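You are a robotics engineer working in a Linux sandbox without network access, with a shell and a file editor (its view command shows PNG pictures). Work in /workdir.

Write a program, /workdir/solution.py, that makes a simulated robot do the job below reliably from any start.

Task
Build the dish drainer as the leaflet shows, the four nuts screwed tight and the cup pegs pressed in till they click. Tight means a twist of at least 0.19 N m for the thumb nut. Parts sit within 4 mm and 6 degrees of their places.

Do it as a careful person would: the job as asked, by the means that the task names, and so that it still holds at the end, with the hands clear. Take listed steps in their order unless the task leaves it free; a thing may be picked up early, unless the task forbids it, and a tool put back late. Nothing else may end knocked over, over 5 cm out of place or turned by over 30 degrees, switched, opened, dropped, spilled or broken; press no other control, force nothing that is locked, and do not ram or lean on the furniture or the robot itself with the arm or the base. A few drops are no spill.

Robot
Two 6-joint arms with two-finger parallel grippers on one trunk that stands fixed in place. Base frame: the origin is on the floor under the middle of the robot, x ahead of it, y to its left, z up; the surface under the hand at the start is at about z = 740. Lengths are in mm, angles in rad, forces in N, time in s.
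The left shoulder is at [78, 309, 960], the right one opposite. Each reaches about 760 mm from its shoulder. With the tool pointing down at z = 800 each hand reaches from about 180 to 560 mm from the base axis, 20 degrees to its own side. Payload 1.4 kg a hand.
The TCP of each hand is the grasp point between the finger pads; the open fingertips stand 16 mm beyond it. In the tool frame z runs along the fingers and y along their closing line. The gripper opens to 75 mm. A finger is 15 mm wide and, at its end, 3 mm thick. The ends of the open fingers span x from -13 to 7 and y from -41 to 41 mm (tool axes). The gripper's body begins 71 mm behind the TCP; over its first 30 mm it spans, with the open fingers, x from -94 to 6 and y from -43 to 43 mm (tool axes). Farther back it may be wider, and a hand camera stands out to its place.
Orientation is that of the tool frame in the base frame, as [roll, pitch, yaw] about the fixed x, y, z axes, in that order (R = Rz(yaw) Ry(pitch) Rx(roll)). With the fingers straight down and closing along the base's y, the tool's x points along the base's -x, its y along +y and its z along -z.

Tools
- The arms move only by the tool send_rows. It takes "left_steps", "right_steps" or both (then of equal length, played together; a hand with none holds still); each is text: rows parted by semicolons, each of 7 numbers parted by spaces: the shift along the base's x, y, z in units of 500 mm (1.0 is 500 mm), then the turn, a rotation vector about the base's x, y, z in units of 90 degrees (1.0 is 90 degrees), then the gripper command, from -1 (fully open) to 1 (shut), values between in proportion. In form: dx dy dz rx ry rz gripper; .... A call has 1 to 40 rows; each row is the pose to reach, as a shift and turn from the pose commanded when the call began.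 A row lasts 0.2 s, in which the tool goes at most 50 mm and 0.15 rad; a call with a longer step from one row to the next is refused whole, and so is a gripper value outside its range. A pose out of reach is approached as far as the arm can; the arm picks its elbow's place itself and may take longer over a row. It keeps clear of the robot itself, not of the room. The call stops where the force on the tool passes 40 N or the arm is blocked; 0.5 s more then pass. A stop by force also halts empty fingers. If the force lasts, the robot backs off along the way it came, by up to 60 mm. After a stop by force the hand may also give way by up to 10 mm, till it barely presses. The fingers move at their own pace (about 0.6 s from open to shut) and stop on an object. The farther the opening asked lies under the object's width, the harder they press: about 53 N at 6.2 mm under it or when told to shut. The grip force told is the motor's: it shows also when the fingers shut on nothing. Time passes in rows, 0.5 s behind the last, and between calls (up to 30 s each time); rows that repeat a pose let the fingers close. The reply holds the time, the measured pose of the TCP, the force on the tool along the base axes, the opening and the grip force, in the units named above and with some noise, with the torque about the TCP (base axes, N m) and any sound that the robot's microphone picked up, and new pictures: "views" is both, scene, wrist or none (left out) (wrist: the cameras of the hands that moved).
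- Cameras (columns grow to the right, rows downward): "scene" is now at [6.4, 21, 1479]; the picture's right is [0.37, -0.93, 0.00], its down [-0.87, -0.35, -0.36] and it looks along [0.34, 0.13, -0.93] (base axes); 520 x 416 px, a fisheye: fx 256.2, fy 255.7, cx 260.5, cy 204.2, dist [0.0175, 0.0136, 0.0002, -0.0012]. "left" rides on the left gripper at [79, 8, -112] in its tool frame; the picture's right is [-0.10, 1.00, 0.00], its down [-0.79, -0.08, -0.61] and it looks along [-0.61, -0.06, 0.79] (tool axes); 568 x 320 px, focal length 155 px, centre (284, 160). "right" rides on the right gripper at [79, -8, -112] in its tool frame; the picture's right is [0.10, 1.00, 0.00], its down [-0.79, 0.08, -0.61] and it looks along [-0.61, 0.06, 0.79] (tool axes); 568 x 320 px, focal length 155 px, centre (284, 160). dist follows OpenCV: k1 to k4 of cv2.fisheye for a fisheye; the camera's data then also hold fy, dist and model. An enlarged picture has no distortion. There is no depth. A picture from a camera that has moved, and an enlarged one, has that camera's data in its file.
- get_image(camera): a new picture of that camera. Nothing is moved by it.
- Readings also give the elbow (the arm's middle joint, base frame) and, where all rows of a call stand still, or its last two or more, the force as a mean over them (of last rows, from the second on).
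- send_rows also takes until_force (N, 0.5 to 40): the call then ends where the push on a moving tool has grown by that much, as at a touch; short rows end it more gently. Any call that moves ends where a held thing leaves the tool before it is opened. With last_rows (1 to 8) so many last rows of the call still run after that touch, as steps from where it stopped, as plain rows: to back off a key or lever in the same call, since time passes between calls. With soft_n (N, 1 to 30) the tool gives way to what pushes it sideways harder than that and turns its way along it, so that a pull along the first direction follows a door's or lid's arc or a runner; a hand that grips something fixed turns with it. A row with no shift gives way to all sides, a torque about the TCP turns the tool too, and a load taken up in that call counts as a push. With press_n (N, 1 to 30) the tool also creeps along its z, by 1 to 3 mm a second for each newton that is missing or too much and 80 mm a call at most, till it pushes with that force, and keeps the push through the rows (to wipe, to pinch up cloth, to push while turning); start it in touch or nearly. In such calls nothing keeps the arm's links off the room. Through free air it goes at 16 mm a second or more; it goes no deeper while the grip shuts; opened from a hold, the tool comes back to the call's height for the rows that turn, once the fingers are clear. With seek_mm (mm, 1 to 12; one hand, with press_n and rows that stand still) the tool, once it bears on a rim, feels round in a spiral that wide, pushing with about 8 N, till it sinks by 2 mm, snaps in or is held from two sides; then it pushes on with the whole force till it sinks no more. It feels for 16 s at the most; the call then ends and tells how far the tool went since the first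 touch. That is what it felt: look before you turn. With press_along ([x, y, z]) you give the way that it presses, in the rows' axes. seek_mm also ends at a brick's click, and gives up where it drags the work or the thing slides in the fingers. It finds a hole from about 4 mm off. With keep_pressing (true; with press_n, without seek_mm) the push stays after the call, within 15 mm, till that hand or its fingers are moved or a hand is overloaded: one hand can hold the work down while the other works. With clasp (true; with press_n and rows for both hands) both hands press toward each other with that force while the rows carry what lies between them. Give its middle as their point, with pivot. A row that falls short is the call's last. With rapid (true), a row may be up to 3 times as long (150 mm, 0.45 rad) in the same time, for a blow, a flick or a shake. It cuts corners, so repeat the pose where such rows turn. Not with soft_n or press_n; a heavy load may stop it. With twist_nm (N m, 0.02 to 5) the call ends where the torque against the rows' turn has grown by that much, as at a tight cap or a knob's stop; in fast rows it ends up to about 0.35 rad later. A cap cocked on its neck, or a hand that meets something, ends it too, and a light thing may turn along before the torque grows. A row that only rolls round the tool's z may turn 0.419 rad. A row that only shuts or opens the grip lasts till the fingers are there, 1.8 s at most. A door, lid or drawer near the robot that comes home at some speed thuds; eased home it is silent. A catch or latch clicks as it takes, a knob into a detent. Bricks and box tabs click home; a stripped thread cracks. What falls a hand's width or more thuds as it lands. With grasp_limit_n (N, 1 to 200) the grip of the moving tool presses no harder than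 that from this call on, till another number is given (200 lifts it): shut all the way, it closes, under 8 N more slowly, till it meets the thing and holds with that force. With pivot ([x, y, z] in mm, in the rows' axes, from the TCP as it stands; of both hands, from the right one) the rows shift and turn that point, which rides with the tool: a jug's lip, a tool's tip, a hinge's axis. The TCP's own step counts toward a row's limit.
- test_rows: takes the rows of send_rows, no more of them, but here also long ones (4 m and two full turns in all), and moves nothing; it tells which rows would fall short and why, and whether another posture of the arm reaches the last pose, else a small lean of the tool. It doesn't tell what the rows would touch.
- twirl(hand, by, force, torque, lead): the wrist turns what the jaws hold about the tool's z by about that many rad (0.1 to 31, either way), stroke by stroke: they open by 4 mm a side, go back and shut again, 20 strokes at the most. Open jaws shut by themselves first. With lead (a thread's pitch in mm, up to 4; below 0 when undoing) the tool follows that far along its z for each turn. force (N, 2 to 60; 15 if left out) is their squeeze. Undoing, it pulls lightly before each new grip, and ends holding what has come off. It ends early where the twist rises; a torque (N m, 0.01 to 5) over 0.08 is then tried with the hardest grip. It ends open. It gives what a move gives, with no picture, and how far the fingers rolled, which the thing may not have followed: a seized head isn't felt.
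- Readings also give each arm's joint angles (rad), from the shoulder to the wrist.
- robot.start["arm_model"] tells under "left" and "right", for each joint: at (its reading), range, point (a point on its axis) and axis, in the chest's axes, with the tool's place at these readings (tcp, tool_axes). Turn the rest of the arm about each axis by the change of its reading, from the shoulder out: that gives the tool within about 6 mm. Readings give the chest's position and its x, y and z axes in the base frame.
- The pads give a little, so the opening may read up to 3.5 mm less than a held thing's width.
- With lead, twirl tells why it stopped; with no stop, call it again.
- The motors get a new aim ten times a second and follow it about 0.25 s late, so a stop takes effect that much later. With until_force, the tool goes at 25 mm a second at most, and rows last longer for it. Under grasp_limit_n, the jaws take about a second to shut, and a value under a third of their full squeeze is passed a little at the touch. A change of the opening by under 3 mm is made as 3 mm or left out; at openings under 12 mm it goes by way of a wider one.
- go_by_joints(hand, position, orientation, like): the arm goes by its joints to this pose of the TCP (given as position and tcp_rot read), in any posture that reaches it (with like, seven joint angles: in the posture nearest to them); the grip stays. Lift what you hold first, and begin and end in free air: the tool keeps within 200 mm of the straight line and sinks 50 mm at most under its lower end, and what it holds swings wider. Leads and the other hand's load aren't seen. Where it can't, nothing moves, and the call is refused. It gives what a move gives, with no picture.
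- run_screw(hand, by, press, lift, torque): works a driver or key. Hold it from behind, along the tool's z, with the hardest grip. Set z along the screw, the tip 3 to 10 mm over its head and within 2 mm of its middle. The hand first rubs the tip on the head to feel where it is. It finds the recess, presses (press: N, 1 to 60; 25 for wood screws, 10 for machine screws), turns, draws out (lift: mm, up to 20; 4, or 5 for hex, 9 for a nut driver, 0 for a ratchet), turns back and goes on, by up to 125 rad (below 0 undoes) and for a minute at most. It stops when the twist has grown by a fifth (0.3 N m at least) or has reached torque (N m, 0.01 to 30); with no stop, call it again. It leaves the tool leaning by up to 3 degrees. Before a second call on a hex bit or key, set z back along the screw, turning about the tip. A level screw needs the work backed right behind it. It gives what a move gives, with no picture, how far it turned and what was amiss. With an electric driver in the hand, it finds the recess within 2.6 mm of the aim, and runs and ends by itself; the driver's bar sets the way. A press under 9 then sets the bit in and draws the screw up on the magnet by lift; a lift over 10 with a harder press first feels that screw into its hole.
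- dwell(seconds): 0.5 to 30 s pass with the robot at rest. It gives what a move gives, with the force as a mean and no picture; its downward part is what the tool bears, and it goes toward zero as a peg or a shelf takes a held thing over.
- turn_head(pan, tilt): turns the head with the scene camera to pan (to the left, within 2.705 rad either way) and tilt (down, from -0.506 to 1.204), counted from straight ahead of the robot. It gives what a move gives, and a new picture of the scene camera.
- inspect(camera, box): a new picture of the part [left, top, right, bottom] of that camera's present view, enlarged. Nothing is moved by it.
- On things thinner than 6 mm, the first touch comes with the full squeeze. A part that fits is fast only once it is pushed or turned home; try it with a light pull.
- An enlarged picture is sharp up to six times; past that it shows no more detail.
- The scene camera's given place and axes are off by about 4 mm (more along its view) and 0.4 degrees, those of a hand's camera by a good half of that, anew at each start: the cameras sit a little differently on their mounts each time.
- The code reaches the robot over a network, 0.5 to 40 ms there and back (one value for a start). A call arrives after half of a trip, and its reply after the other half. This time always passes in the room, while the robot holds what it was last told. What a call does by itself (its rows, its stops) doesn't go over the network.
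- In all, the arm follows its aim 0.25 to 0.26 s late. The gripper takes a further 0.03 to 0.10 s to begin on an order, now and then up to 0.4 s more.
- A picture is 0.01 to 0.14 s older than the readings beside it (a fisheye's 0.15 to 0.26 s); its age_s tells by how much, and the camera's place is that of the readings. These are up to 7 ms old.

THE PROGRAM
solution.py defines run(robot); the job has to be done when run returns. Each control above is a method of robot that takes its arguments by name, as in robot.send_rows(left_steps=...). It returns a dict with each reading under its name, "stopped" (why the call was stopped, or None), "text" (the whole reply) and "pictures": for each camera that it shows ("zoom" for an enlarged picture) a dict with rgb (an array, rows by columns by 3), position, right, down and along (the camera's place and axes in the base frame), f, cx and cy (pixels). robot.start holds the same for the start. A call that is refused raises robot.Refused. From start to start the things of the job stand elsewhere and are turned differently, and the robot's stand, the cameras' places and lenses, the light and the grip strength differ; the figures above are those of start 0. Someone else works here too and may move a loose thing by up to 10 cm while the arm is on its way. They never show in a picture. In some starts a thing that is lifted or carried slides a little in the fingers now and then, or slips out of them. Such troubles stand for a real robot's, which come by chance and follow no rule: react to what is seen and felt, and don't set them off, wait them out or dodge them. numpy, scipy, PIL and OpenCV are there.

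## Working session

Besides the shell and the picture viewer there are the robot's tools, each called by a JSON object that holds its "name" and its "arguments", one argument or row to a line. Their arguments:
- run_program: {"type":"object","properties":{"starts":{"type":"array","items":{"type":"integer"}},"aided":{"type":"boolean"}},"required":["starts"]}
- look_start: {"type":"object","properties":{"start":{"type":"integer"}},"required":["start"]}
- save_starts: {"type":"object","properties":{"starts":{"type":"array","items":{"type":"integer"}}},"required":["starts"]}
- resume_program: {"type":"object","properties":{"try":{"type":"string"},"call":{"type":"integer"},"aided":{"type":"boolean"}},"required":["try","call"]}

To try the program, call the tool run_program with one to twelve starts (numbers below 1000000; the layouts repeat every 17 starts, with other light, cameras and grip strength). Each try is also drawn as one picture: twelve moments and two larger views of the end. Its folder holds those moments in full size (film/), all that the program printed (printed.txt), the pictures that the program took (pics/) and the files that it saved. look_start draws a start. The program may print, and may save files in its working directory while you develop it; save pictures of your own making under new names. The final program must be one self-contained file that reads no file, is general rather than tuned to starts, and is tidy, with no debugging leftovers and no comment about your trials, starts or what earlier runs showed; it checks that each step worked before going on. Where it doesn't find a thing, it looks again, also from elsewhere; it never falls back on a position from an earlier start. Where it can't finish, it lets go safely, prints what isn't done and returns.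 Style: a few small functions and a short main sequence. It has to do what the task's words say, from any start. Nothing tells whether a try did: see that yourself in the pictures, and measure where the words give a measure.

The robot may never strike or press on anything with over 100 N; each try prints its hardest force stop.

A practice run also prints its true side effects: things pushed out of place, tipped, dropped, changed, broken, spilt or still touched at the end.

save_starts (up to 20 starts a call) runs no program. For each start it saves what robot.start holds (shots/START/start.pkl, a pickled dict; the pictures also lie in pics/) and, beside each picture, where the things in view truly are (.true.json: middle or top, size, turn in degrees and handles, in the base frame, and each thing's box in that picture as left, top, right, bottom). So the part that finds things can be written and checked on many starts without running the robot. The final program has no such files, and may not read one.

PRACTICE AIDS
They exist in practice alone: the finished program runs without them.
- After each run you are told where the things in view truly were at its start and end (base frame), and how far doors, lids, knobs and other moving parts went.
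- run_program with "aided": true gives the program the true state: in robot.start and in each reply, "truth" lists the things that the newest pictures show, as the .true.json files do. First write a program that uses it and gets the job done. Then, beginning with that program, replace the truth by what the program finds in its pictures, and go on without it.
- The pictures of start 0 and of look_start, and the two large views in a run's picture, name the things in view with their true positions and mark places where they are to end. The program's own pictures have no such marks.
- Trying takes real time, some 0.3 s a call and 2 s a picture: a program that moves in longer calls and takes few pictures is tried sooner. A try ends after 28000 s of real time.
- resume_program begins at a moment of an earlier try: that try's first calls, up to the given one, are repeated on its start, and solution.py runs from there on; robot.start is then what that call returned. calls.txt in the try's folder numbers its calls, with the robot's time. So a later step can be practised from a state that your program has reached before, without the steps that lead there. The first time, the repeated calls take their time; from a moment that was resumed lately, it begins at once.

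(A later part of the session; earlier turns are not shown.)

```bash
cd /workdir && cat src/a_geom.py src/b_shapes.py src/c_vision.py
```

```text
import collections
import contextlib
import functools
import heapq
import itertools
import re

import cv2
import numpy as np
from scipy import ndimage
from scipy.spatial import ConvexHull
from scipy.spatial.transform import Rotation

TABLE_Z = 740.0
UP = np.array([0.0, 0.0, 1.0])
MM = np.array([1, 1, 1, 100, 100, 100])  # weighs a shift and a turn alike
SIDE = {"left": 1, "right": -1}


class Trouble(Exception):
    """A step did not work out."""


# ---------------------------------------------------------------- poses

def frame(position=(0, 0, 0), rotation=None):
    T = np.eye(4)
    T[:3, 3] = position
    if rotation is not None:
        T[:3, :3] = rotation
    return T


def rot(vector):
    return Rotation.from_rotvec(vector).as_matrix()


def rotvec(matrix):
    return Rotation.from_matrix(matrix[:3, :3]).as_rotvec()


def rx(a):
    c, s = np.cos(a), np.sin(a)
    return np.array([[1, 0, 0], [0, c, -s], [0, s, c]])


def ry(a):
    c, s = np.cos(a), np.sin(a)
    return np.array([[c, 0, s], [0, 1, 0], [-s, 0, c]])


def rz(a):
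    c, s = np.cos(a), np.sin(a)
    return np.array([[c, -s, 0], [s, c, 0], [0, 0, 1]])


def inv(T):
    return frame(-T[:3, :3].T @ T[:3, 3], T[:3, :3].T)


def apply(T, points):
    return np.asarray(points, float) @ T[:3, :3].T + T[:3, 3]


def shifted(T, shift):
    return frame(shift) @ T


def raised(T, height):
    return shifted(T, (0, 0, height))


def turned(T, vector, about):
    R = rot(vector)
    return frame(about + R @ (T[:3, 3] - about), R @ T[:3, :3])


def nudged(T, step):
    """T moved by six numbers along and about its own axes."""
    return T @ frame(step[:3], rot(step[3:]))


def gap(A, B):
    """The six numbers that nudge A to B."""
    D = inv(A) @ B
    return np.r_[D[:3, 3], rotvec(D)]


def on_table(x, y, yaw=0.0):
    return frame((x, y, TABLE_Z), rz(yaw))


def yaw_of(T):
    return np.arctan2(T[1, 0], T[0, 0])


def norm(v):
    return np.linalg.norm(v, axis=-1)


def unit(v):
    return v / np.maximum(norm(v), 1e-9)[..., None]


def wrap(a, period=2 * np.pi):
    return (a + period / 2) % period - period / 2


# ---------------------------------------------------------------- arm kinematics

UPPER_ARM, FOREARM, FOREARM_BEND = 264.0, np.hypot(245, 60), np.arctan2(60, 245)
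WRIST_DROP, WRIST_TO_TCP = 74.0, np.array([44.0, 0.0, 166.3])
JOINT_RANGE = np.array([[-2.58, 3.01], [-1.53, 2.05], [0.035, 3.05], [-1.535, 1.535], [0.035, 3.1], [-2.059, 2.059]])
DOWN = np.diag([-1.0, 1.0, -1.0])


def shoulder(hand):
    return np.array([60.0, 300.0 * SIDE[hand], 960.0])


def chain(hand, q):
    """A point on each joint's axis, the axes, and the tool's pose."""
    s, quarter = SIDE[hand], np.pi / 2
    R1 = rz(-s * q[0])
    R2 = R1 @ ry(q[1])
    R3 = R2 @ ry(q[2] - quarter)
    R4 = R3 @ ry(q[3] - quarter)
    R5 = R4 @ rx(s * (q[4] - quarter))
    R6 = R5 @ rz(s * q[5]) @ DOWN
    points = np.cumsum([shoulder(hand), R1[:, 0] * 20, R2[:, 2] * UPPER_ARM, R3 @ (245, 0, 60),
                        -R4[:, 2] * WRIST_DROP, np.zeros(3)], axis=0)
    axes = np.array([-s * UP, R1[:, 1], R1[:, 1], R1[:, 1], s * R4[:, 0], s * R5[:, 2]])
    return points, axes, frame(points[5] + R6 @ WRIST_TO_TCP, R6)


def joints_for(hand, T):
    """The joint angles, elbow up, that give one or many poses of the tool; not numbers where it is too far."""
    s = SIDE[hand]
    x, y, z = np.moveaxis(T[..., :3, 3] - T[..., :3, :3] @ WRIST_TO_TCP - shoulder(hand), -1, 0)
    heading, M = np.arctan2(y, x), T[..., :3, :3] @ DOWN
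    cos, sin = np.cos(heading)[..., None], np.sin(heading)[..., None]
    ahead, aside = cos * M[..., 0, :] + sin * M[..., 1, :], cos * M[..., 1, :] - sin * M[..., 0, :]
    pitch, roll = np.arctan2(ahead[..., 2], M[..., 2, 2]), -np.arcsin(np.clip(aside[..., 2], -1, 1))
    r, z = np.hypot(x, y) - 20 + WRIST_DROP * np.sin(pitch), z + WRIST_DROP * np.cos(pitch)
    c = (r * r + z * z - UPPER_ARM ** 2 - FOREARM ** 2) / (2 * UPPER_ARM * FOREARM)
    bend = np.arccos(np.where(abs(c) < 1, c, np.nan))
    lift = np.arctan2(r, z) - np.arctan2(FOREARM * np.sin(bend), UPPER_ARM + FOREARM * c)
    elbow = bend + FOREARM_BEND
    return np.stack([-s * heading, lift, elbow, pitch - lift - elbow + np.pi, s * roll + np.pi / 2,
                     s * np.arctan2(aside[..., 0], aside[..., 1])], -1)


def strain(q, margin=0.08):
    """A cost for coming near a joint's limit or a straight elbow; infinite beyond them."""
    room, bend = np.minimum(q - JOINT_RANGE[:, 0], JOINT_RANGE[:, 1] - q), q[..., 2] - FOREARM_BEND
    cost = 10 * (np.maximum(0.3 - room, 0) ** 2).sum(-1) + 5 * np.maximum(0.85 - bend, 0) ** 2
    cost += 30 * np.maximum(0.55 - bend, 0) ** 2
    return np.where((room.min(-1) > margin) & (bend > 0.22 + margin), cost, np.inf)


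# ---------------------------------------------------------------- shapes of the kit (mm, foot at z = 0)

COLOURS = {"table": (165, 152, 128), "tray": (60, 68, 77), "wood": (160, 118, 66), "hole": (38, 26, 14),
           "pit": (22, 25, 28), "teal": (30, 135, 122), "white": (180, 176, 172), "steel": (150, 145, 142),
           "black": (30, 30, 30), "robot": (55, 53, 52), "shade": (112, 108, 100), "chalk": (152, 149, 146)}
PAINT = {name: i for i, name in enumerate(COLOURS)}


class Solid:
    """A convex piece of a part. Its outline is matched in pictures if it is traced."""

    def __init__(self, points, paint, traced=True, bulk=True):
        self.paint, self.traced, self.bulk = PAINT[paint], traced, bulk
        hull = ConvexHull(np.asarray(points, float))
        self.planes, face = np.unique(hull.equations.round(4) + 0.0, axis=0, return_inverse=True)
        face = face.ravel()
        edges = [(*np.delete(hull.simplices[i], k), face[i], face[j]) for i, others in enumerate(hull.neighbors)
                 for k, j in enumerate(others) if i < j and face[i] != face[j]]
        edges = np.array(edges)
        self.ends, self.faces = hull.points[edges[:, :2]], edges[:, 2:]
        self.corners = hull.points[hull.vertices]
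        self.centre = (self.corners.min(0) + self.corners.max(0)) / 2
        self.radius = norm(self.corners - self.centre).max()


def corners(x, y, z):
    return np.array(list(itertools.product(x, y, z)), float)


def lathe(x, y, profile, sides=24):
    """Points of a round body about an upright axis, from (radius, height) pairs."""
    a = np.arange(sides) * 2 * np.pi / sides
    grow = 2 / (1 + np.cos(np.pi / sides))
    return np.vstack([np.c_[x + grow * r * np.cos(a), y + grow * r * np.sin(a), np.full(sides, z)] for r, z in profile])


def spot(x, y, z, radius, paint="hole", traced=True):
    """The mouth of a hole."""
    return Solid(lathe(x, y, [(radius, z - 0.02), (radius, z + 0.02)], 16 if radius < 10 else 36), paint, traced, bulk=False)


def rod(a, b, radius, sides=12):
    a, b = np.array(a, float), np.array(b, float)
    axis = unit(b - a)
    u = unit(np.cross(axis, (1, 0, 0) if abs(axis[0]) < 0.9 else (0, 1, 0)))
    ring = lathe(0, 0, [(radius, 0)], sides) @ np.array([u, np.cross(axis, u), axis])
    return np.vstack([a + ring, b + ring])


def rounded_box(x, y, z, r):
    steps = [(0, 1, 1), (0.3, 0.3, 1)]
    cuts = {p for step in steps for p in itertools.permutations(step)}
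    return np.vstack([corners(*[(lo + r * c, hi - r * c) for (lo, hi), c in zip((x, y, z), cut)]) for cut in cuts])


FLOOR, RIM_TOP, STUD_TOP, SOCKET_TOP, RING_TOP = 8.8, 16.0, 40.3, 24.0, 18.0
RAIL_Y, STUD_X = (78.0, -2.0), 125.0
SOCKETS = [(-110.0, -66.0), (-45.0, -66.0), (20.0, -66.0)]
RING = (100.0, -66.0)
HOOP_X = [-85.0, -51.0, -17.0, 17.0, 51.0, 85.0]
RAIL_HEIGHT, THREAD, HOOP_SPAN = 20.0, 6.2, 80.0
HOLDER_TOP, PEG_HOLDER_TOP = 34.0, 20.0
PLATE_X, PLATE_Z, PLATE_MARGIN = 165.0, (785.0, 840.0), 14.0


def base_shape():
    solids = [Solid(corners((-150, 150), (-110, 110), (0, FLOOR)), "tray", False)]
    for s in (-1, 1):
        solids.append(Solid(corners((-150, 150), (s * 106, s * 110), (0, RIM_TOP)), "tray"))
        solids.append(Solid(corners((s * 146, s * 150), (-110, 110), (0, RIM_TOP)), "tray"))
        for y in RAIL_Y:
            solids.append(Solid(lathe(s * STUD_X, y, [(3, FLOOR), (3, 28)], 12), "tray", False))
            solids.append(Solid(lathe(s * STUD_X, y, [(3, 28), (3, STUD_TOP - 1), (2, STUD_TOP)], 16), "steel"))
    for x, y in SOCKETS:
        solids += [Solid(lathe(x, y, [(11, FLOOR), (11, SOCKET_TOP - 1)]), "tray", False), spot(x, y, SOCKET_TOP - 1, 6.3, "pit")]
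    return solids + [Solid(lathe(*RING, [(33, FLOOR), (33, RING_TOP)]), "tray", False)]


def rail_shape():
    holes = [spot(x, 0, z, 3.4) for x in [-STUD_X, STUD_X] + HOOP_X for z in (0, RAIL_HEIGHT)]
    return [Solid(corners((-140, 140), (-12, 12), (0, RAIL_HEIGHT)), "wood")] + holes


def nut_shape():
    return [Solid(lathe(0, 0, [(12.2, 0), (12.7, 0.6), (12.7, 13.4), (12.2, 14)]), "black")]


def hoop_shape(height, paint):
    solids, wire = [Solid(rounded_box((-6, 6), (-27.6, 27.6), (height - 13, height), 2), paint)], height - 6.5
    for s in (-1, 1):
        y = s * HOOP_SPAN / 2
        bend = [(0, y, wire - 10), (0, y - s * 3, wire - 3), (0, y - s * 10, wire), (0, y - s * 13, wire)]
        solids.append(Solid(rod((0, y, 0), bend[0], 2.5), "steel"))
        solids += [Solid(rod(a, b, 2.5, 6), "steel", False) for a, b in zip(bend, bend[1:])]
    return solids


def peg_shape():
    return [Solid(lathe(0, 0, [(6, 0), (6, 14)]), "wood"), Solid(lathe(0, 0, [(8, 14), (8, 85)]), "wood"),
            Solid(lathe(0, 0, [(8.3, 85), (8.3, 95.5), (4.6, 99.3)]), "teal")]


def pot_shape():
    return [Solid(lathe(0, 0, [(28, 0), (28, 80)], 36), "white"), spot(0, 0, 80, 25.5, "shade")]


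def divider_shape():
    return [Solid(lathe(0, 0, [(23.4, 0), (23.4, 3.7)], 32), "teal"),
            Solid(corners((-20.6, 20.6), (-1.3, 1.3), (3, 73.5)), "teal"),
            Solid(rounded_box((-10.6, 10.6), (-5.7, 5.7), (73.5, 99), 2), "teal")]


def hoop_holder_shape():
    holes = [spot(42 * (i - 2.5), s * HOOP_SPAN / 2, HOLDER_TOP, 3.4, traced=False) for i in range(6) for s in (-1, 1)]
    return [Solid(corners((-125, 125), (-55, 55), (0, HOLDER_TOP)), "wood")] + holes


def peg_holder_shape():
    return [Solid(corners((-80, 80), (-30, 30), (0, PEG_HOLDER_TOP)), "wood")]


def finger_shape(s):
    """One finger, in the tool frame, with its pad at y = 0."""
    sections = [((-3.6, 3.2), 1.5, 16), ((-7, 6), 2.5, 14.8), ((-27, 5.3), 7.6, -11), ((-48.5, 6.3), 24.5, -53),
                ((-40, 5), 12, -22), ((-94, 6), 20, -42), ((-94, 6), 24, -58)]
    cuts = [corners(x, (0, s * thick), (z,)) for x, thick, z in sections]
    return [Solid(np.vstack(cuts[:3]), "robot"), Solid(np.vstack(cuts[2:4]), "robot"), Solid(np.vstack(cuts[4:]), "robot", False)]


def palm_shape():
    """The gripper's body, the wrist behind it and the camera on its rod."""
    return [Solid(corners((-94, 6), (-48, 48), (-85, -55)), "robot", False),
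            Solid(lathe(-44, 0, [(32, -200), (32, -85)], 12), "robot", False),
            Solid(corners((-44, 80), (-12, 12), (-128, -118)), "robot", False),
            Solid(corners((0, 26), (-22, 22), (-13, 13)) @ ry(0.91).T + (80, 0, -113), "robot", False)]


def trunk_shape():
    """The plate that carries the arms, and the arms' feet."""
    feet = [Solid(lathe(*shoulder(hand)[:2], [(72, PLATE_Z[1]), (72, 990)], 12), "robot", False) for hand in SIDE]
    return feet + [Solid(corners((-200, PLATE_X), (-450, 450), PLATE_Z), "robot", False, bulk=False)]


SHAPES = {"base": base_shape(), "rail": rail_shape(), "nut": nut_shape(), "tall hoop": hoop_shape(121, "teal"),
          "low hoop": hoop_shape(86, "chalk"), "peg": peg_shape(), "pot": pot_shape(), "divider": divider_shape(),
          "hoop holder": hoop_holder_shape(), "peg holder": peg_holder_shape(),
          "trunk": trunk_shape(),
          "finger+": finger_shape(1), "finger-": finger_shape(-1), "palm": palm_shape()}
ROUND = ("nut", "peg", "pot")
SLENDER = ("tall hoop", "low hoop", "peg")


# ---------------------------------------------------------------- matching the shapes to pictures

class Body:
    """Something with a pose: on its own, or riding on a parent."""

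    def __init__(self, kind, local, parent=None):
        self.kind, self.solids = kind, SHAPES.get(kind, [])
        self.local, self.parent = local, parent

    @property
    def pose(self):
        return self.local if self.parent is None else self.parent.pose @ self.local

    @property
    def place(self):
        return self.pose[:3, 3]

    def put(self, pose, parent=None):
        self.local, self.parent = (pose if parent is None else inv(parent.pose) @ pose), parent

    def rides_on(self, other):
        return self is other or (self.parent is not None and self.parent.rides_on(other))


def camera_pose(picture):
    axes = np.column_stack([picture["right"], picture["down"], picture["along"]])
    return frame(picture["position"], Rotation.from_matrix(axes).as_matrix())


TINT = np.array([[1 / 3, 1 / 3, 1 / 3], [1.5, 0, -1.5], [-1, 2, -1]])


def tint(rgb):
    """Log brightness and two hue measures, weighted so that shadows count for little."""
    return np.log(np.asarray(rgb, np.float32) + 12) @ TINT.T.astype(np.float32)


PAINT_TINT = tint(list(COLOURS.values()))


class View:
    """A pinhole picture and the body that stands for its camera."""

    def __init__(self, picture, camera):
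        self.camera, self.rgb = camera, picture["rgb"]
        self.f, self.centre = picture["f"], np.array([picture["cx"], picture["cy"]]) - 0.5
        self.size = np.array(self.rgb.shape[1::-1])
        self.smooth = cv2.GaussianBlur(self.rgb.astype(np.float32), (0, 0), 0.7)

    def project(self, points):
        p = apply(inv(self.camera.pose), points)
        return self.centre + self.f * p[..., :2] / np.maximum(p[..., 2:], 1e-3), p[..., 2]

    def rays(self, pixels):
        xy = (np.asarray(pixels, float) - self.centre) / self.f
        return unit(np.concatenate([xy, np.ones_like(xy[..., :1])], -1)) @ self.camera.pose[:3, :3].T

    def at_height(self, pixels, z):
        d, o = self.rays(pixels), self.camera.place
        return o + d * (z - o[2]) / d[..., 2:]

    def holds(self, pixels, margin=2):
        return ((pixels > margin) & (pixels < self.size - 1 - margin)).all(-1)

    def sample(self, pixels):
        p = pixels.astype(np.float32)
        return cv2.remap(self.smooth, p[..., 0], p[..., 1], cv2.INTER_LINEAR, borderMode=cv2.BORDER_REPLICATE)


def cast(bodies, origin, rays):
    """Distance and paint of the first thing that each ray meets."""
    depth, paint = np.full(len(rays), 1e5), np.full(len(rays), PAINT["table"])
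    for body in bodies:
        T = inv(body.pose)
        o, d = apply(T, origin), rays @ T[:3, :3].T
        for solid in body.solids:
            v = solid.centre - o
            near = np.nonzero(v @ v - (d @ v) ** 2 < solid.radius ** 2)[0]
            if not len(near):
                continue
            rate = d[near] @ solid.planes[:, :3].T + 1e-12
            t = -(solid.planes[:, :3] @ o + solid.planes[:, 3]) / rate
            enter, leave = np.where(rate < 0, t, -1e9).max(1), np.where(rate > 0, t, 1e9).min(1)
            hit = (enter < leave) & (enter > 0) & (enter < depth[near])
            depth[near[hit]], paint[near[hit]] = enter[hit], solid.paint
    return depth, paint


def outline(body, view, spacing):
    """Points along the outlines of a body's solids, about spacing pixels apart, with the way the outline runs."""
    T = body.pose
    eye = apply(inv(T), view.camera.place)
    ends, paints = [np.zeros((0, 2, 3))], []
    for solid in body.solids:
        if solid.traced:
            front = (solid.planes[:, :3] @ eye + solid.planes[:, 3] > 0)[solid.faces]
            e = solid.ends[front[:, 0] != front[:, 1]]
            wrong_way = np.cross(e[:, 1] - e[:, 0], e[:, 0] - eye) @ (solid.centre - eye) > 0
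            e[wrong_way] = e[wrong_way, ::-1]
            ends.append(e)
            paints += [solid.paint] * len(e)
    ends = np.concatenate(ends)
    run = ends[:, 1] - ends[:, 0]
    length = np.cumsum(np.r_[0, norm(run) * view.f / norm(ends.mean(1) - eye) / spacing])
    marks = np.arange(0.5, length[-1])
    i = np.searchsorted(length, marks) - 1
    points = ends[i, 0] + run[i] * ((marks - length[i]) / np.diff(length)[i])[:, None]
    return apply(T, points), unit(run[i]) @ T[:3, :3].T, np.array(paints, int)[i]


class Edges:
    """The stretches of a body's outline that a view should show, and the change of colour across each."""

    def __init__(self, body, view, scene, spacing=4.0):
        self.body, self.view = body, view
        points, run, paint = outline(body, view, spacing)
        pixels, depth = view.project(points)
        keep = (depth > 20) & view.holds(pixels)
        points, run, paint, pixels = points[keep], run[keep], paint[keep], pixels[keep]
        across = unit(view.project(points + 0.2 * run)[0] - pixels)[:, ::-1] * (1, -1)
        eye = view.camera.place
        depth, seen = cast(scene, eye, view.rays(np.vstack([pixels + k * across for k in (-0.5, 0.5, 2.5)])))
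        depth, seen, distance = depth.reshape(3, -1), seen.reshape(3, -1), norm(points - eye)
        keep = ((seen[0] == paint) & (seen[1] != paint) & (seen[1] == seen[2]) & (depth[0] > distance - 12)
                & (depth[1] > distance - 2.5 * distance / view.f - 1))
        change = PAINT_TINT[seen[1]] - PAINT_TINT[paint]
        keep &= norm(change) > 0.3
        self.points, self.across, self.change = apply(inv(body.pose), points[keep]), across[keep], change[keep]
        self.per_mm = view.f / distance[keep]

    def pixels(self):
        return self.view.project(apply(self.body.pose, self.points))[0]

    def responses(self, reach):
        """How well the picture shows the expected change of colour, at offsets across the outline."""
        offsets = np.arange(-reach - 2, reach + 2.5)
        self.start = self.pixels()
        self.colours = self.view.sample(self.start[:, None] + offsets[:, None] * self.across[:, None])
        tints = tint(self.colours)
        step = tints[:, 2:] - tints[:, :-2]
        along = np.einsum("nkc,nc->nk", step, unit(self.change))
        return along * np.clip(along / (norm(step) + 1e-3), 0, 1) / norm(self.change)[:, None]

    def match(self, reach):
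        """Finds the picture's edge near each point, to a fraction of a pixel."""
        if not len(self.points):
            self.found, self.good = np.zeros((0, 2)), np.zeros(0, bool)
            return
        response = self.responses(reach)
        inner, rows = response[:, 1:-1], np.arange(len(response))
        peak = (inner >= response[:, :-2]) & (inner >= response[:, 2:])
        score = np.where(peak, np.minimum(inner, 0.5), 0) / (1 + (np.arange(-reach, reach + 1) / (reach + 1)) ** 2)
        k = score.argmax(1)
        near = self.colours[rows[:, None], k[:, None] + np.arange(5)]
        rise = np.maximum(np.einsum("nkc,nc->nk", np.diff(near, axis=1), unit(near[:, 4] - near[:, 0])), 0) ** 2
        offset = k - reach + rise @ np.arange(-1.5, 2) / (rise.sum(1) + 1e-6)
        self.found, self.good = self.start + offset[:, None] * self.across, score[rows, k] > 0.1

    def misses(self):
        return ((self.found - self.pixels()) * self.across).sum(1)

    def slopes(self, body):
        """How the points move across the outline, in pixels, when a body is nudged."""
        sign = self.body.rides_on(body) - self.view.camera.rides_on(body)
        if not sign:
            return np.zeros((len(self.points), 6))
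        world, C, B = apply(self.body.pose, self.points), self.view.camera.pose, body.pose
        p = apply(inv(C), world)
        push = np.c_[self.across, -(self.across * p[:, :2]).sum(1) / p[:, 2]] * (self.view.f / p[:, 2:])
        push = sign * push @ C[:3, :3].T @ B[:3, :3]
        return np.c_[push, np.cross(apply(inv(B), world), push)]


def best_nudge(view, traced, body, steps, scene, blur=1.5, spacing=4.0):
    """Moves a body by that one of the steps which lays the outlines best on the view's edges.
    An outline counts the more, the farther the steps move it."""
    edges = [Edges(b, view, scene, spacing) for b in traced]
    points = np.vstack([apply(e.body.pose, e.points) for e in edges])
    across, change = np.vstack([e.across for e in edges]), np.vstack([e.change for e in edges])
    if len(points) < 6:
        return
    tints = cv2.GaussianBlur(tint(view.rgb), (0, 0), blur)
    slope = np.concatenate(np.gradient(tints, axis=(1, 0)), axis=2) * 2.5 * blur
    moves = np.tile(np.eye(4), (len(steps), 1, 1))
    moves[:, :3, :3], moves[:, :3, 3] = rot(steps[:, 3:]), steps[:, :3]
    moves = body.pose @ moves @ inv(body.pose)
    to_camera = inv(view.camera.pose) @ (np.linalg.inv(moves) if view.camera.rides_on(body) else moves)
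    p = points @ to_camera[:, :3, :3].transpose(0, 2, 1) + to_camera[:, None, :3, 3]
    pixels = view.centre + view.f * p[..., :2] / np.maximum(p[..., 2:], 1)
    u, v = np.moveaxis(np.clip(pixels.round(), 0, view.size - 1).astype(int), -1, 0)
    want = (across[:, :, None] * change[:, None] / norm(change)[:, None, None] ** 2).reshape(-1, 6)
    travel = np.ptp((pixels * across).sum(-1), axis=0)
    weight = np.minimum(travel, 0.6 * np.percentile(travel, 97)) ** 2
    score = (np.clip(np.einsum("snk,nk->sn", slope[v, u], want), -0.2, 0.6) * view.holds(pixels)) @ weight
    score *= 1 - 0.04 * norm(steps / (abs(steps).max(0) + 1e-9))
    body.local = nudged(body.local, steps[score.argmax()])


def lattice(*spans):
    """Steps on a grid: for each of the six numbers (reach, count), or 0."""
    return np.array(list(itertools.product(*[np.linspace(-s[0], s[0], s[1]) if s else [0.0] for s in spans])))


SNUG = (0.3, 0.3, 0.3, 1e-3, 1e-3, 1e-3)


def loose(body, *spreads):
    """Says how far (mm and rad, in its own axes) a body may lie from where it is now believed to be."""
    return body, body.local, np.ravel(spreads)


def fit(views, traced, slack, scene, reaches=(6, 3, 2), spacing=4.0):
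    """Moves the loose bodies in slack till the outlines of the traced bodies lie on the edges in the views.
    Each outline may also be a little too wide or narrow. Returns the share of each that was found,
    and how firmly the pictures fix the first loose body."""
    free, believed, spreads = zip(*slack)
    stiffness = 1 / np.maximum(np.concatenate([*spreads, [0.25] * len(traced)]), 1e-6) ** 2
    for reach in reaches:
        edges = [Edges(body, view, scene, spacing) for view in views for body in traced]
        spans = [round(reach * np.sqrt(max(e.per_mm.sum() / (len(e.points) + 1), 1))) for e in edges]
        for e, span in zip(edges, spans):
            e.match(span)
        spans = np.repeat(spans, [len(e.points) for e in edges])
        good = np.concatenate([e.good for e in edges])
        rough = np.concatenate([0.5 + 0.15 * e.per_mm for e in edges])
        for width in np.maximum(spans * np.array([[0.6], [0.4], [0.25], [0.15]]), rough):
            miss = np.concatenate([e.misses() for e in edges])
            J = np.vstack([np.column_stack([e.slopes(b) for b in free] + [e.per_mm * (e.body is b) for b in traced])
                           for e in edges])
            weighted = J.T * (good * 0.12 / rough ** 2 / (1 + (miss / width) ** 2) ** 2)
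            pull = np.concatenate([gap(body.local, T) for body, T in zip(free, believed)] + [np.zeros(len(traced))])
            step = np.linalg.solve(weighted @ J + np.diag(stiffness), weighted @ miss + stiffness * pull)
            for body, part in zip(free, step[:-len(traced)].reshape(-1, 6)):
                body.local = nudged(body.local, part)
    share = {}
    for body in traced:
        hits = np.concatenate([e.good & (abs(e.misses()) < 1 + 0.5 * e.per_mm) for e in edges if e.body is body])
        share[body] = hits.sum() / max(len(hits), 8)
    return share, (weighted @ J)[:6, :6]


def support(view, body, pose, scene):
    """The share of a body's outline that a view shows, if the body is taken to be at about that pose."""
    trial = Body(body.kind, pose)
    return fit([view], [trial], [loose(trial, SNUG)], [trial if b is body else b for b in scene], (2,), 2)[0][trial]
```

```bash
cd /workdir && cat src/d_hand.py src/e_survey.py src/g_world.py
```

```text
# ---------------------------------------------------------------- one arm with its gripper and camera

FULL_OPENING, THINNEST = 75.0, 8.0
TOOL_TO_WRIST = frame(-WRIST_TO_TCP)
PAD, EYE = np.array([-1.5, 0, 9]), np.array([79, 0, -112])
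PLAY = np.array([1.0, 1.0, 1.0, 0.009, 0.009, 0.009])
JOINT_STIFFNESS = np.array([400e3, 400e3, 400e3, 10e3, 10e3, 10e3])
UNKNOWN_ARM = np.array([7.0, 7.0, 7.0, 0.06, 0.06, 0.05])


def tool_pose(point, heading=0.0, tilt=0.0):
    """Fingers down at a point, the camera looking toward the heading, the tips leaning that way by the tilt."""
    return frame(point, rz(heading) @ ry(-tilt) @ DOWN)


def eased(count):
    u = np.arange(1, count + 1) / count
    return 0.3 * u + 0.7 * (u - np.sin(2 * np.pi * u) / (2 * np.pi))


class Hand:
    """Poses given to its methods are true ones; the joints' zero errors and play lie between them and the readings."""

    def __init__(self, robot, name):
        self.robot, self.name = robot, name
        self.zero, self.shift, self.play = np.zeros(6), np.zeros(3), np.eye(4)
        self.sightings, self.errand, self.origin, self.seat = [], None, None, None
        self.wrist = Body("wrist", np.eye(4))
        self.tool = Body("palm", inv(TOOL_TO_WRIST), self.wrist)
        self.fingers = [Body(kind, np.eye(4), self.tool) for kind in ("finger+", "finger-")]
        self.pinch = Body("pinch", frame(PAD), self.tool)
        self.bodies, self.held, self.grip, self.snapped = [self.tool] + self.fingers, None, -1.0, False
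        self.note(robot.start)
        self.aim = self.read
        self.camera = Body("camera", inv(self.read) @ camera_pose(robot.start["pictures"][name]), self.tool)

    def note(self, reply):
        """Takes in the readings of a reply."""
        self.reply, key = reply, self.name + "_"
        self.snapped |= bool(re.search("heard:.*(snap|click)", reply["text"]))
        self.read = frame(reply[key + "position"], Rotation.from_euler("xyz", reply[key + "tcp_rot"]).as_matrix())
        self.opening, self.force = reply[key + "opening"], np.array(reply[key + "contact_force"])
        self.joints = self.joints_near(self.read, np.delete(reply[key + "joint angles"], 2))
        self.wrist.local = self.true_pose(self.joints) @ self.play @ TOOL_TO_WRIST
        for finger, s in zip(self.fingers, (1, -1)):
            finger.local = frame((0, s * max(self.opening, 0) / 2, 0))
        return reply

    def joints_near(self, T, otherwise, within=0.05):
        q = joints_for(self.name, T)
        return q if abs(q - otherwise).max() < within else otherwise

    def true_pose(self, joints):
        return shifted(chain(self.name, joints + self.zero)[2], self.shift)

    def joints_to(self, T):
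        return joints_for(self.name, shifted(T, -self.shift)) - self.zero

    def reading_at(self, T):
        """What the arm would read with the tool truly at T."""
        q = self.joints_to(T @ inv(self.play))
        if np.isnan(q).any():
            raise Trouble(f"the {self.name} hand cannot reach {T[:3, 3].round()}")
        return chain(self.name, q)[2]

    @property
    def pose(self):
        return self.tool.pose

    def send(self, aims, **options):
        for i in range(0, len(aims), 40):
            rows = [np.r_[(T[:3, 3] - self.aim[:3, 3]) / 500, rotvec(T @ inv(self.aim)) / (np.pi / 2), self.grip]
                    for T in aims[i:i + 40]]
            text = ";".join(" ".join(f"{v:.6f}" for v in row) for row in rows)
            try:
                reply = self.note(self.robot.send_rows(**{self.name + "_steps": text}, **options))
            except self.robot.Refused as refusal:
                raise Trouble(f"a move was refused: {refusal}")
            last, short = aims[i:i + 40][-1], f"{self.name} hand out of reach" in reply["text"]
            self.aim = self.read if reply["stopped"] or short else last
            if self.held and self.opening < THINNEST:
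                raise Trouble(f"the {self.held.kind} is not in the {self.name} hand")
            if short and norm(gap(self.read, last) * MM) > 14:
                raise Trouble(f"the {self.name} arm falls short of {last[:3, 3].round()}")
            if reply["stopped"]:
                break
        return reply

    def glide(self, at, pace, hold=1, **options):
        """Follows the aims at(u), u from 0 to 1, at no more than pace mm a row."""
        marks = [at(u) for u in np.linspace(0, 1, 9)]
        steps = np.array([gap(A, B) for A, B in zip(marks, marks[1:])])
        count = int(8 * 1.7 * max(norm(steps[:, :3]).max() / pace, norm(steps[:, 3:]).max() / min(0.12, pace / 200))) + 1
        return self.send([at(u) for u in eased(count)] + [marks[-1]] * hold, **options)

    def swing(self, route, pace=40):
        """Goes through a list of joint postures."""
        self.play = np.eye(4)
        for goal in route:
            start = self.joints_near(self.aim, self.joints)
            reply = self.glide(lambda u: chain(self.name, start + u * (goal - start))[2], pace, hold=0)
            if reply["stopped"]:
                raise Trouble(f"the {self.name} arm was stopped: {reply['stopped']}")

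    def slide(self, aim, pace=20, **options):
        """Moves the aim in a straight line."""
        start, step = self.aim, gap(self.aim, aim)
        return self.glide(lambda u: nudged(start, u * step), pace, **options)

    def go(self, T, pace=20, **options):
        return self.slide(self.reading_at(T), pace, **options)

    def settle(self, T, within=0.6):
        """Goes to T and takes out what the joints' friction leaves, unless something is in the way."""
        goal, idle = self.reading_at(T), self.force
        self.slide(goal if norm(goal[:3, 3] - self.read[:3, 3]) > 3 else self.aim @ inv(self.read) @ goal, 10)
        for _ in range(4):
            miss = (goal - self.read)[:3, 3]
            if norm(miss * (1, 1, 0.5)) < within or norm(self.force - idle) > 16:
                break
            self.send([shifted(self.aim, 0.8 * miss.clip(-5, 5))])

    def relax(self, lift=0.0):
        """Stops pressing on whatever the hand touches."""
        self.slide(raised(self.read, lift))

    def push(self, force, shift):
        """Bends the soft joints so that the pads push with that much more force, and shifts the aim."""
        points, axes, T = chain(self.name, self.joints)
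        bend = np.cross(axes, apply(T, PAD) - points) @ force / JOINT_STIFFNESS
        return self.slide(shifted(chain(self.name, self.joints_near(self.aim, self.joints, 0.4) + bend)[2], shift), 6, hold=2)

    def set_opening(self, width, **options):
        self.grip = float(np.clip(1 - 2 * width / FULL_OPENING, -1, 1))
        return self.send([self.aim] * 2, **options)

    def view(self):
        reply = self.send([self.aim], views="wrist")
        return View(reply["pictures"][self.name], self.camera)

    def keep_play(self):
        """Keeps what a picture has shown about the tool's pose for the next small moves."""
        self.play = inv(self.true_pose(self.joints)) @ self.pose

    def learn(self, information):
        """Refits the joints' zero errors with one more sighting: the tool's pose now, known to that information."""
        noise = np.linalg.inv(information + 1e-6 * np.eye(6)) + np.diag(PLAY ** 2)
        self.sightings.append((self.joints, self.wrist.pose, np.linalg.inv(noise)))
        prior = np.diag(1 / np.array([0.02, 0.02, 0.02, 0.06, 0.04, 0.04, 4, 4, 1.5]) ** 2)
        for _ in range(3):
            H, g = prior.copy(), -prior @ np.r_[self.zero, self.shift]
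            for q, seen, weight in self.sightings:
                points, axes, T = chain(self.name, q + self.zero)
                W = shifted(T, self.shift) @ TOOL_TO_WRIST
                R = W[:3, :3]
                J = np.block([[R.T @ np.cross(axes, points[5] - points).T, R.T], [R.T @ axes.T, np.zeros((3, 3))]])
                miss = gap(W, seen)
                weight = weight / (1 + miss @ weight @ miss / 30)
                H, g = H + J.T @ weight @ J, g + J.T @ weight @ miss
            step = np.linalg.solve(H, g)
            self.zero, self.shift = self.zero + step[:6], self.shift + step[6:]
        self.play = np.eye(4)
        self.note(self.reply)


def enlarge(robot, name, view, points, margin=6.0):
    """An enlarged view around some points; None if they lie outside the view."""
    pixels, depth = view.project(np.reshape(points, (-1, 3)))
    pixels = pixels[(depth > 20) & view.holds(pixels, 0)]
    if not len(pixels):
        return None
    low, high = pixels.min(0) - margin, pixels.max(0) + margin
    half = view.size / 2 * np.clip(((high - low) / view.size).max(), 1 / 6, 1)
    middle = np.clip((low + high) / 2, half, view.size - half)
    box = [int(v) for v in np.r_[middle - half, middle + half]]
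    return View(robot.inspect(camera=name, box=box)["pictures"]["zoom"], view.camera)


# ---------------------------------------------------------------- finding things on the table

CELL, MAP_CORNER, MAP_SIZE = 2.0, np.array([1000.0, 750.0]), (450, 750)
MAP = np.dstack([*(MAP_CORNER[:, None, None] - CELL * np.indices(MAP_SIZE)), np.full(MAP_SIZE, TABLE_Z)])


def blur(image, mm):
    return cv2.GaussianBlur(image.astype(np.float32), (0, 0), mm / CELL)


def top_view(views):
    """Views from one eye, merged into one that looks straight down and evenly lit. Its pixels are the map's cells."""
    rgb, best = np.zeros(MAP.shape, np.float32), np.zeros(MAP_SIZE)
    for view in views:
        pixels, depth = view.project(MAP)
        inside = np.minimum(pixels, view.size - 1 - pixels).min(-1) * (depth > 0)
        better = inside > best
        rgb[better], best[better] = view.sample(pixels)[better], inside[better]
    tints = tint(rgb)
    tints -= np.median(tints[(best > 0) & (abs(MAP[..., :2] - (520, 0)) < (190, 450)).all(-1)], axis=0)
    plain = (norm(tints[..., 1:]) < 0.2) & (tints[..., 0] > -0.6) & (best > 0)
    tints -= blur(tints * plain[..., None], 60) / (blur(plain, 60)[..., None] + 0.02)
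    tints[best == 0] = 0
    rgb = np.exp((tints + PAINT_TINT[PAINT["table"]]) @ np.linalg.inv(TINT).T) - 12
    eye = views[0].camera.place
    cy, cx = (MAP_CORNER - eye[:2]) / CELL + 0.5
    camera = Body("camera", frame(eye, [[0, -1, 0], [-1, 0, 0], [0, 0, -1]]))
    return View({"rgb": rgb.clip(0, 255).astype(np.uint8), "f": (eye[2] - TABLE_Z) / CELL, "cx": cx, "cy": cy}, camera)


def paint_masks(top):
    bright, warm, green = np.moveaxis(tint(top.rgb) - PAINT_TINT[PAINT["table"]], -1, 0)
    grey = (abs(warm + 0.15) < 0.3) & (abs(green) < 0.25)
    ridge, dent = [cv2.morphologyEx(bright, kind, np.ones((9, 9), np.uint8)) for kind in (cv2.MORPH_TOPHAT, cv2.MORPH_BLACKHAT)]
    masks = {"teal": (warm < -0.8) & (green > 0.4), "wood": warm > 0.3,
             "tray": (warm < -0.3) & (green < 0.3) & (bright < -0.2), "black": grey & (bright < -0.7),
             "white": grey & (ridge > 0.1) & (bright > -0.1), "shade": grey & (bright < -0.1),
             "pit": (bright < -0.7) & (dent > 0.15), "table": (abs(warm) < 0.2) & (abs(green) < 0.2) & (bright > -0.7)}
    return {PAINT[name]: mask for name, mask in {**masks, "chalk": masks["white"]}.items()}


def cells_of(points):
    cells = np.clip((MAP_CORNER - points[..., :2]) / CELL + 0.5, 0, np.array(MAP_SIZE) - 1).astype(int)
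    return cells[..., 0], cells[..., 1]


def fill(image, pixels, value):
    cv2.fillConvexPoly(image, cv2.convexHull((pixels.clip(-3000, 3000) * 16).astype(np.int32)), value, shift=4)


def distance_to(mask):
    return cv2.distanceTransform((~mask).astype(np.uint8), cv2.DIST_L2, 5).clip(0, 1e4) * CELL


def covered(top, bodies):
    """The pixels behind some bodies."""
    mask = np.zeros(MAP_SIZE, np.uint8)
    for body in bodies:
        for solid in body.solids:
            pixels, depth = top.project(apply(body.pose, solid.corners))
            if depth.min() > 1:
                fill(mask, pixels, 1)
    return mask > 0


def extent(bodies):
    return np.vstack([apply(body.pose, solid.corners) for body in bodies for solid in body.solids])


def probes(family, paints):
    """Groups of points of one paint that the bodies show from above; last, points of the table around them."""
    points = extent(family)
    x, y = np.linspace(points.min(0) - 14, points.max(0) + 14, 90).T[:2]
    eye = np.array([x.mean(), y.mean(), 20000])
    rays = unit(corners(x, y, [TABLE_Z]) - eye)
    depth, paint = cast(family, eye, rays)
    hits = eye + rays * np.minimum(depth, eye[2] - TABLE_Z)[:, None]
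    clear = ndimage.distance_transform_edt((depth > 9e4).reshape(90, 90), (x[1] - x[0], y[1] - y[0])).ravel()
    wanted = (clear == 0) | (abs(clear - 12) < 4)
    groups = [(p, hits[wanted & (paint == p) & ((hits[:, 2] > TABLE_Z + 60) == high)]) for p in paints for high in (True, False)]
    return [(p, np.random.default_rng(0).permutation(points)[:32]) for p, points in groups if len(points)]


def paint_score(top, masks, groups, turn, shifts):
    """How well the probes lie on pixels of their paints, once turned and then shifted in each of some ways."""
    eye, shares = top.camera.place, []
    for paint, points in groups:
        points = points @ turn.T - eye
        cells = cells_of(eye[:2] + (shifts[:, None, :2] + points[:, :2]) * (TABLE_Z - eye[2]) / points[:, 2:])
        shares.append(masks[paint][cells].mean(1))
    return np.mean(shares[:-1], 0) * (0.4 + 0.6 * shares[-1])


def likely_moves(top, masks, groups, count):
    """The moves over the table that lay the probes best on their paints."""
    paint, points = groups[0]
    anchor, middle = points[norm(points - points.mean(0)).argmin()], groups[-1][1].mean(0)
    places = top.at_height(np.random.default_rng(0).permutation(np.argwhere(masks[paint] == 1))[:2500, ::-1], anchor[2])
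    turns = [rz(yaw) for yaw in np.radians(np.arange(0, 360, 5))]
    score = np.array([paint_score(top, masks, groups, R, places - R @ anchor) for R in turns])
    middles, moves = np.array([places + R @ (middle - anchor) for R in turns]), []
    score[(np.minimum(*[norm(middles - shoulder(hand)) for hand in SIDE]) > 850) | (abs(middles[..., 1]) > 660)] = 0
    while len(moves) < count and score.max(initial=0) > 0.3:
        i, j = np.unravel_index(score.argmax(), score.shape)
        moves.append(frame(places[j] - turns[i] @ anchor, turns[i]))
        score[norm(middles - middles[i, j]) < 20] = 0
    return moves


def sliding(body, mm, rad):
    """The slack of a body that lies on the table."""
    level = abs(body.pose[2, :3])
    return loose(body, mm * (1 - level), rad * level * (body.kind not in ROUND))


def find(top, body, family, known, anywhere):
    """Looks for a body, with all that rides on it, where the known bodies leave room: anywhere, or only where
    it was. Returns how well it fits."""
    hidden = distance_to(covered(top, known)) < 3
    masks = {paint: np.where(hidden, 0.6, mask) for paint, mask in paint_masks(top).items()}
    trials, scene = [(0.0, body.local)], known + family
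    start = body.local = on_table(0, 0) if anywhere else body.local
    groups = probes(family, masks)
    yaws = {"base": (0, 180), "divider": (0, 36, 72, 108, 144)}.get(body.kind, (0,))
    for move, yaw in itertools.product(likely_moves(top, masks, groups, 6), yaws) if anywhere else [(np.eye(4), 0)]:
        body.local = move @ start @ frame(rotation=rz(np.radians(yaw)))
        turn = 0 if body.kind in ROUND else (0.06, 7)
        best_nudge(top, family, body, lattice((12, 9), (12, 9), 0, 0, 0, turn), scene, spacing=3)
        share, _ = fit([top], family, [sliding(body, 8, 0.3)], scene, (3, 2, 2), 2)
        done = body.local @ inv(start)
        score = paint_score(top, masks, groups, done[:3, :3], done[None, :3, 3])[0]
        trials.append((score * np.mean(list(share.values())), body.local))
    quality, body.local = max(trials, key=lambda trial: trial[0])
    return quality


def unexplained(top, known):
    """The pixels that show neither bare table nor a known body."""
    masks, bright = paint_masks(top), tint(top.rgb)[..., 0]
    busy = (abs(bright - blur(bright, 4)) > 0.1) | masks[PAINT["wood"]] | masks[PAINT["teal"]]
    return busy & (distance_to(covered(top, known)) > 14)


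def clutter_heights(top, busy):
    """How high something unknown may stand on each cell. The largest such thing ahead is the leaflet, which leans back."""
    solid = distance_to(distance_to(busy) > 45) > 45
    solid, wall = distance_to(distance_to(~solid) > 14) < 16, MAP[..., 0] > 900
    blobs = ndimage.label(solid & ~wall)[0]
    leaflet = blobs == 1 + np.bincount(blobs[abs(MAP[..., 1]) < 300], minlength=2)[1:].argmax()
    heights, standing = np.full(MAP_SIZE, TABLE_Z, np.float32), solid | wall
    for height in range(10, 290, 10):
        heights[standing] = TABLE_Z + height + 10
        standing &= (solid | wall)[cells_of(top.at_height(top.project(MAP + height * UP)[0], TABLE_Z))]
        standing &= ~leaflet | (CELL * np.cumsum(leaflet[::-1], 0)[::-1] > 0.42 * height)
    return heights


# ---------------------------------------------------------------- what the robot knows of the table

CERTAIN = {"nut": 0.62, "rail": 0.47, "pot": 0.35, "divider": 0.35}


class World:
    def __init__(self, robot):
        self.robot, self.hands = robot, [Hand(robot, name) for name in SIDE]
        kinds = ["base", "hoop holder", "peg holder", "rail", "rail", "divider", "pot"] + ["nut"] * 4
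        self.kit = [Body(kind, on_table(0, 0)) for kind in kinds]
        self.base, hoops, pegs = self.kit[:3]
        self.kit += [Body("tall hoop" if i > 2 else "low hoop", frame((42 * (i - 2.5), 0, 5)), hoops) for i in range(6)]
        self.kit += [Body("peg", frame((55 * i, 0, 5)), pegs) for i in (-1, 0, 1)]
        self.trunk, self.lost, self.untight = Body("trunk", np.eye(4)), set(self.kit[:len(kinds)]), []
        self.clutter, self.table = np.full(MAP_SIZE, TABLE_Z, np.float32), np.zeros(MAP_SIZE, bool)
        self.holders, self.slid, self.stuck = [hoops, pegs], {body: np.zeros(3) for body in self.kit}, set()
        self.unseen, self.doubted, self.step, self.whim = collections.Counter(), set(), None, 0

    def standing(self, without=()):
        gone = [*without, *self.lost, *[hand.tool for hand in self.hands]]
        return [body for body in self.kit if not any(body.rides_on(other) for other in gone)] + [self.trunk]

    def missing(self):
        return [body for body in self.kit if body in self.lost and body.kind not in SLENDER]

    def scene(self):
        return self.standing() + [body for hand in self.hands for body in hand.bodies + [hand.held] if body]

    def family(self, body):
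        return [other for other in self.kit if other.rides_on(body)]


def travel(world, hand, goal, opening=None):
    """Takes a hand to a pose, with the other one out of the way."""
    for other in world.hands:
        if other is not hand:
            park(world, other)
    move(world, hand, goal, opening)


def move(world, hand, goal, opening=None):
    stops = plan_route(Room(world), hand, goal, max(hand.opening, opening or 0))
    if norm(hand.true_pose(stops[0])[:3, 3] - hand.pose[:3, 3]) > 5:
        hand.go(hand.true_pose(stops[0]), 25)
    if opening is not None:
        hand.grip = 1 - 2 * opening / FULL_OPENING
    hand.swing(stops[1:])
    hand.go(goal, 20)


def park(world, hand):
    s = SIDE[hand.name]
    aside = tool_pose(shoulder(hand.name) + (50, s * 240, 60), 1.35 * s, 0.35)
    if norm(hand.pose[:3, 3] - aside[:3, 3]) > 30:
        move(world, hand, aside)


def search(world, top, bodies, anywhere=True):
    """Looks for some things in a view from above. Those that it does not show are lost."""
    for body in bodies:
        world.lost.add(body)
        before = body.local
        quality = find(top, body, world.family(body), world.scene(), anywhere)
        if not anywhere and norm(gap(before, body.local) * MM) < 14:
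            body.local = before
        debug("find" if anywhere else "check", body.kind, round(quality, 2), body.place)  # DEV
        if quality > CERTAIN.get(body.kind, 0.2):
            world.lost.remove(body)


def map_table(world, top):
    """Notes where the table is sure to be, and what else stands around."""
    busy = unexplained(top, world.scene())
    if not any(way.any() for way in world.slid.values()):
        points = extent(world.standing()[:-1])
        box = hull_mask(corners(*zip(points.min(0), points.max(0))))
        world.table |= hull_mask(points) | (box & (distance_to(busy) > 10) & paint_masks(top)[PAINT["table"]])
    world.clutter = clutter_heights(top, busy & (MAP[..., 0] > MAP[world.table][:, 0].min()))


def survey(world):
    """Finds all that stands on the table with the head's camera."""
    for hand in world.hands:
        park(world, hand)
    world.robot.turn_head(pan=0.0, tilt=1.0)
    boxes = [[left, top, left + 110, top + 110] for top in (100, 200) for left in (55, 155, 255, 355)]
    pictures = [world.robot.inspect(camera="scene", box=box)["pictures"]["zoom"] for box in boxes]
    top = top_view([View(picture, Body("camera", camera_pose(picture))) for picture in pictures])
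    in_view = distance_to(covered(top, [world.trunk])) > 12
    search(world, top, [b for b in world.standing()[:-1] if b.parent is None and in_view[cells_of(b.place)]], False)
    search(world, top, world.missing())
    snap([top], world.standing()[:-1], world, "survey")  # DEV
    if world.base in world.lost:
        raise Trouble("the base is not to be seen")
    map_table(world, top)


def search_by_hand(world):
    """Looks for the lost things with the hands' cameras, first where the robot hides the table from its head."""
    for x, y in itertools.product((210, 400, 600), (-100, 100, -330, 330)):
        hand = world.hands[y < 0]
        if world.missing() and not hand.held:
            for pose in viewpoints(world, hand, np.array([x, y, TABLE_Z]), 1, (150, 200)):
                travel(world, hand, pose)
                top = top_view([hand.view()])
                search(world, top, world.missing())
                snap([top], world.standing()[:-1], world, "hand")  # DEV


def calibrate_camera(world, hand):
    """Finds how the camera sits on the gripper, by the fingertips."""
    hand.set_opening(60)
    view, slack = hand.view(), [loose(hand.camera, 2, 2, 2, 0.003, 0.003, 0.003)]
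    fit([view], hand.fingers, slack, world.scene(), (4, 3, 2), 2)
    tips = [apply(finger.pose, (0, 0, z)) for finger in hand.fingers for z in (16, -20)]
    share, _ = fit([enlarge(world.robot, hand.name, view, tips)], hand.fingers, slack, world.scene(), (5, 3, 2))
    debug("camera", gap(slack[0][1], hand.camera.local) * K, list(share.values()))  # DEV


def viewpoints(world, hand, target, count, heights):
    """Poses, as unlike each other as may be, from which the hand's camera has a good view of a point."""
    rng, room = np.random.default_rng(0), Room(world)
    draws = rng.uniform((-280, -250, heights[0], -np.pi, -0.25), (60, 250, heights[1], np.pi, 0.45), (1500, 5))
    poses = np.array([tool_pose(target + draw[:3], *draw[3:]) for draw in draws])
    seen = (np.linalg.inv(poses @ hand.camera.local) @ np.r_[target, 1])[:, :3]
    postures = hand.joints_to(poses)
    off_axis = np.arccos(unit(seen) @ unit(np.array([0, -0.3, 1])))
    cost = strain(postures) + off_axis + norm(seen) / 500
    good = np.argsort(cost)[:250]
    good = good[np.isfinite(cost[good]) & (off_axis[good] < 0.5) & (room.clearance(poses[good], hand_skin(60), True) > 30)]
    chosen = list(good[:1])
    while 0 < len(chosen) < count:
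        unlike = norm((postures[good, None] - postures[chosen]) * (2, 1, 1, 1.5, 1.5, 1)).min(1)
        chosen.append(good[(unlike - cost[good]).argmax()])
    return sorted(poses[chosen], key=lambda T: hand.joints_to(T)[5])


def calibrate_arm(world, hand):
    """Finds the errors of an arm's joints from views of the base."""
    base, hand.sightings = world.base, []
    for pose in viewpoints(world, hand, base.place, 7, (160, 220)):
        travel(world, hand, pose)
        view, slack, scene = hand.view(), [loose(hand.wrist, 2 * UNKNOWN_ARM)], world.scene()
        before = hand.pose  # DEV
        best_nudge(view, [base], hand.wrist, lattice(0, 0, 0, (0.12, 17), (0.12, 17), (0.09, 5)), scene, blur=2, spacing=6)
        fit([view], [base], slack, scene, (6, 4, 3))
        halves = [apply(base.pose, corners(x, (-110, 110), (0, 40))) for x in ((-150, 0), (0, 150))]
        views = [v for v in (enlarge(world.robot, hand.name, view, half) for half in halves) if v]
        share, information = fit(views or [view], [base], slack, scene, (4, 3, 2))
        debug(hand.name, "share %.2f" % share[base], hand.pose[:3, 3] - before[:3, 3], rotvec(hand.pose @ inv(before)) * 1e3)  # DEV
        if share[base] > 0.6:
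            hand.learn(information * 0.1)
    debug("zero", hand.zero * 1e3, hand.shift)  # DEV
    if len(hand.sightings) < 4:
        raise Trouble(f"the {hand.name} hand does not see the base where it should be")
```

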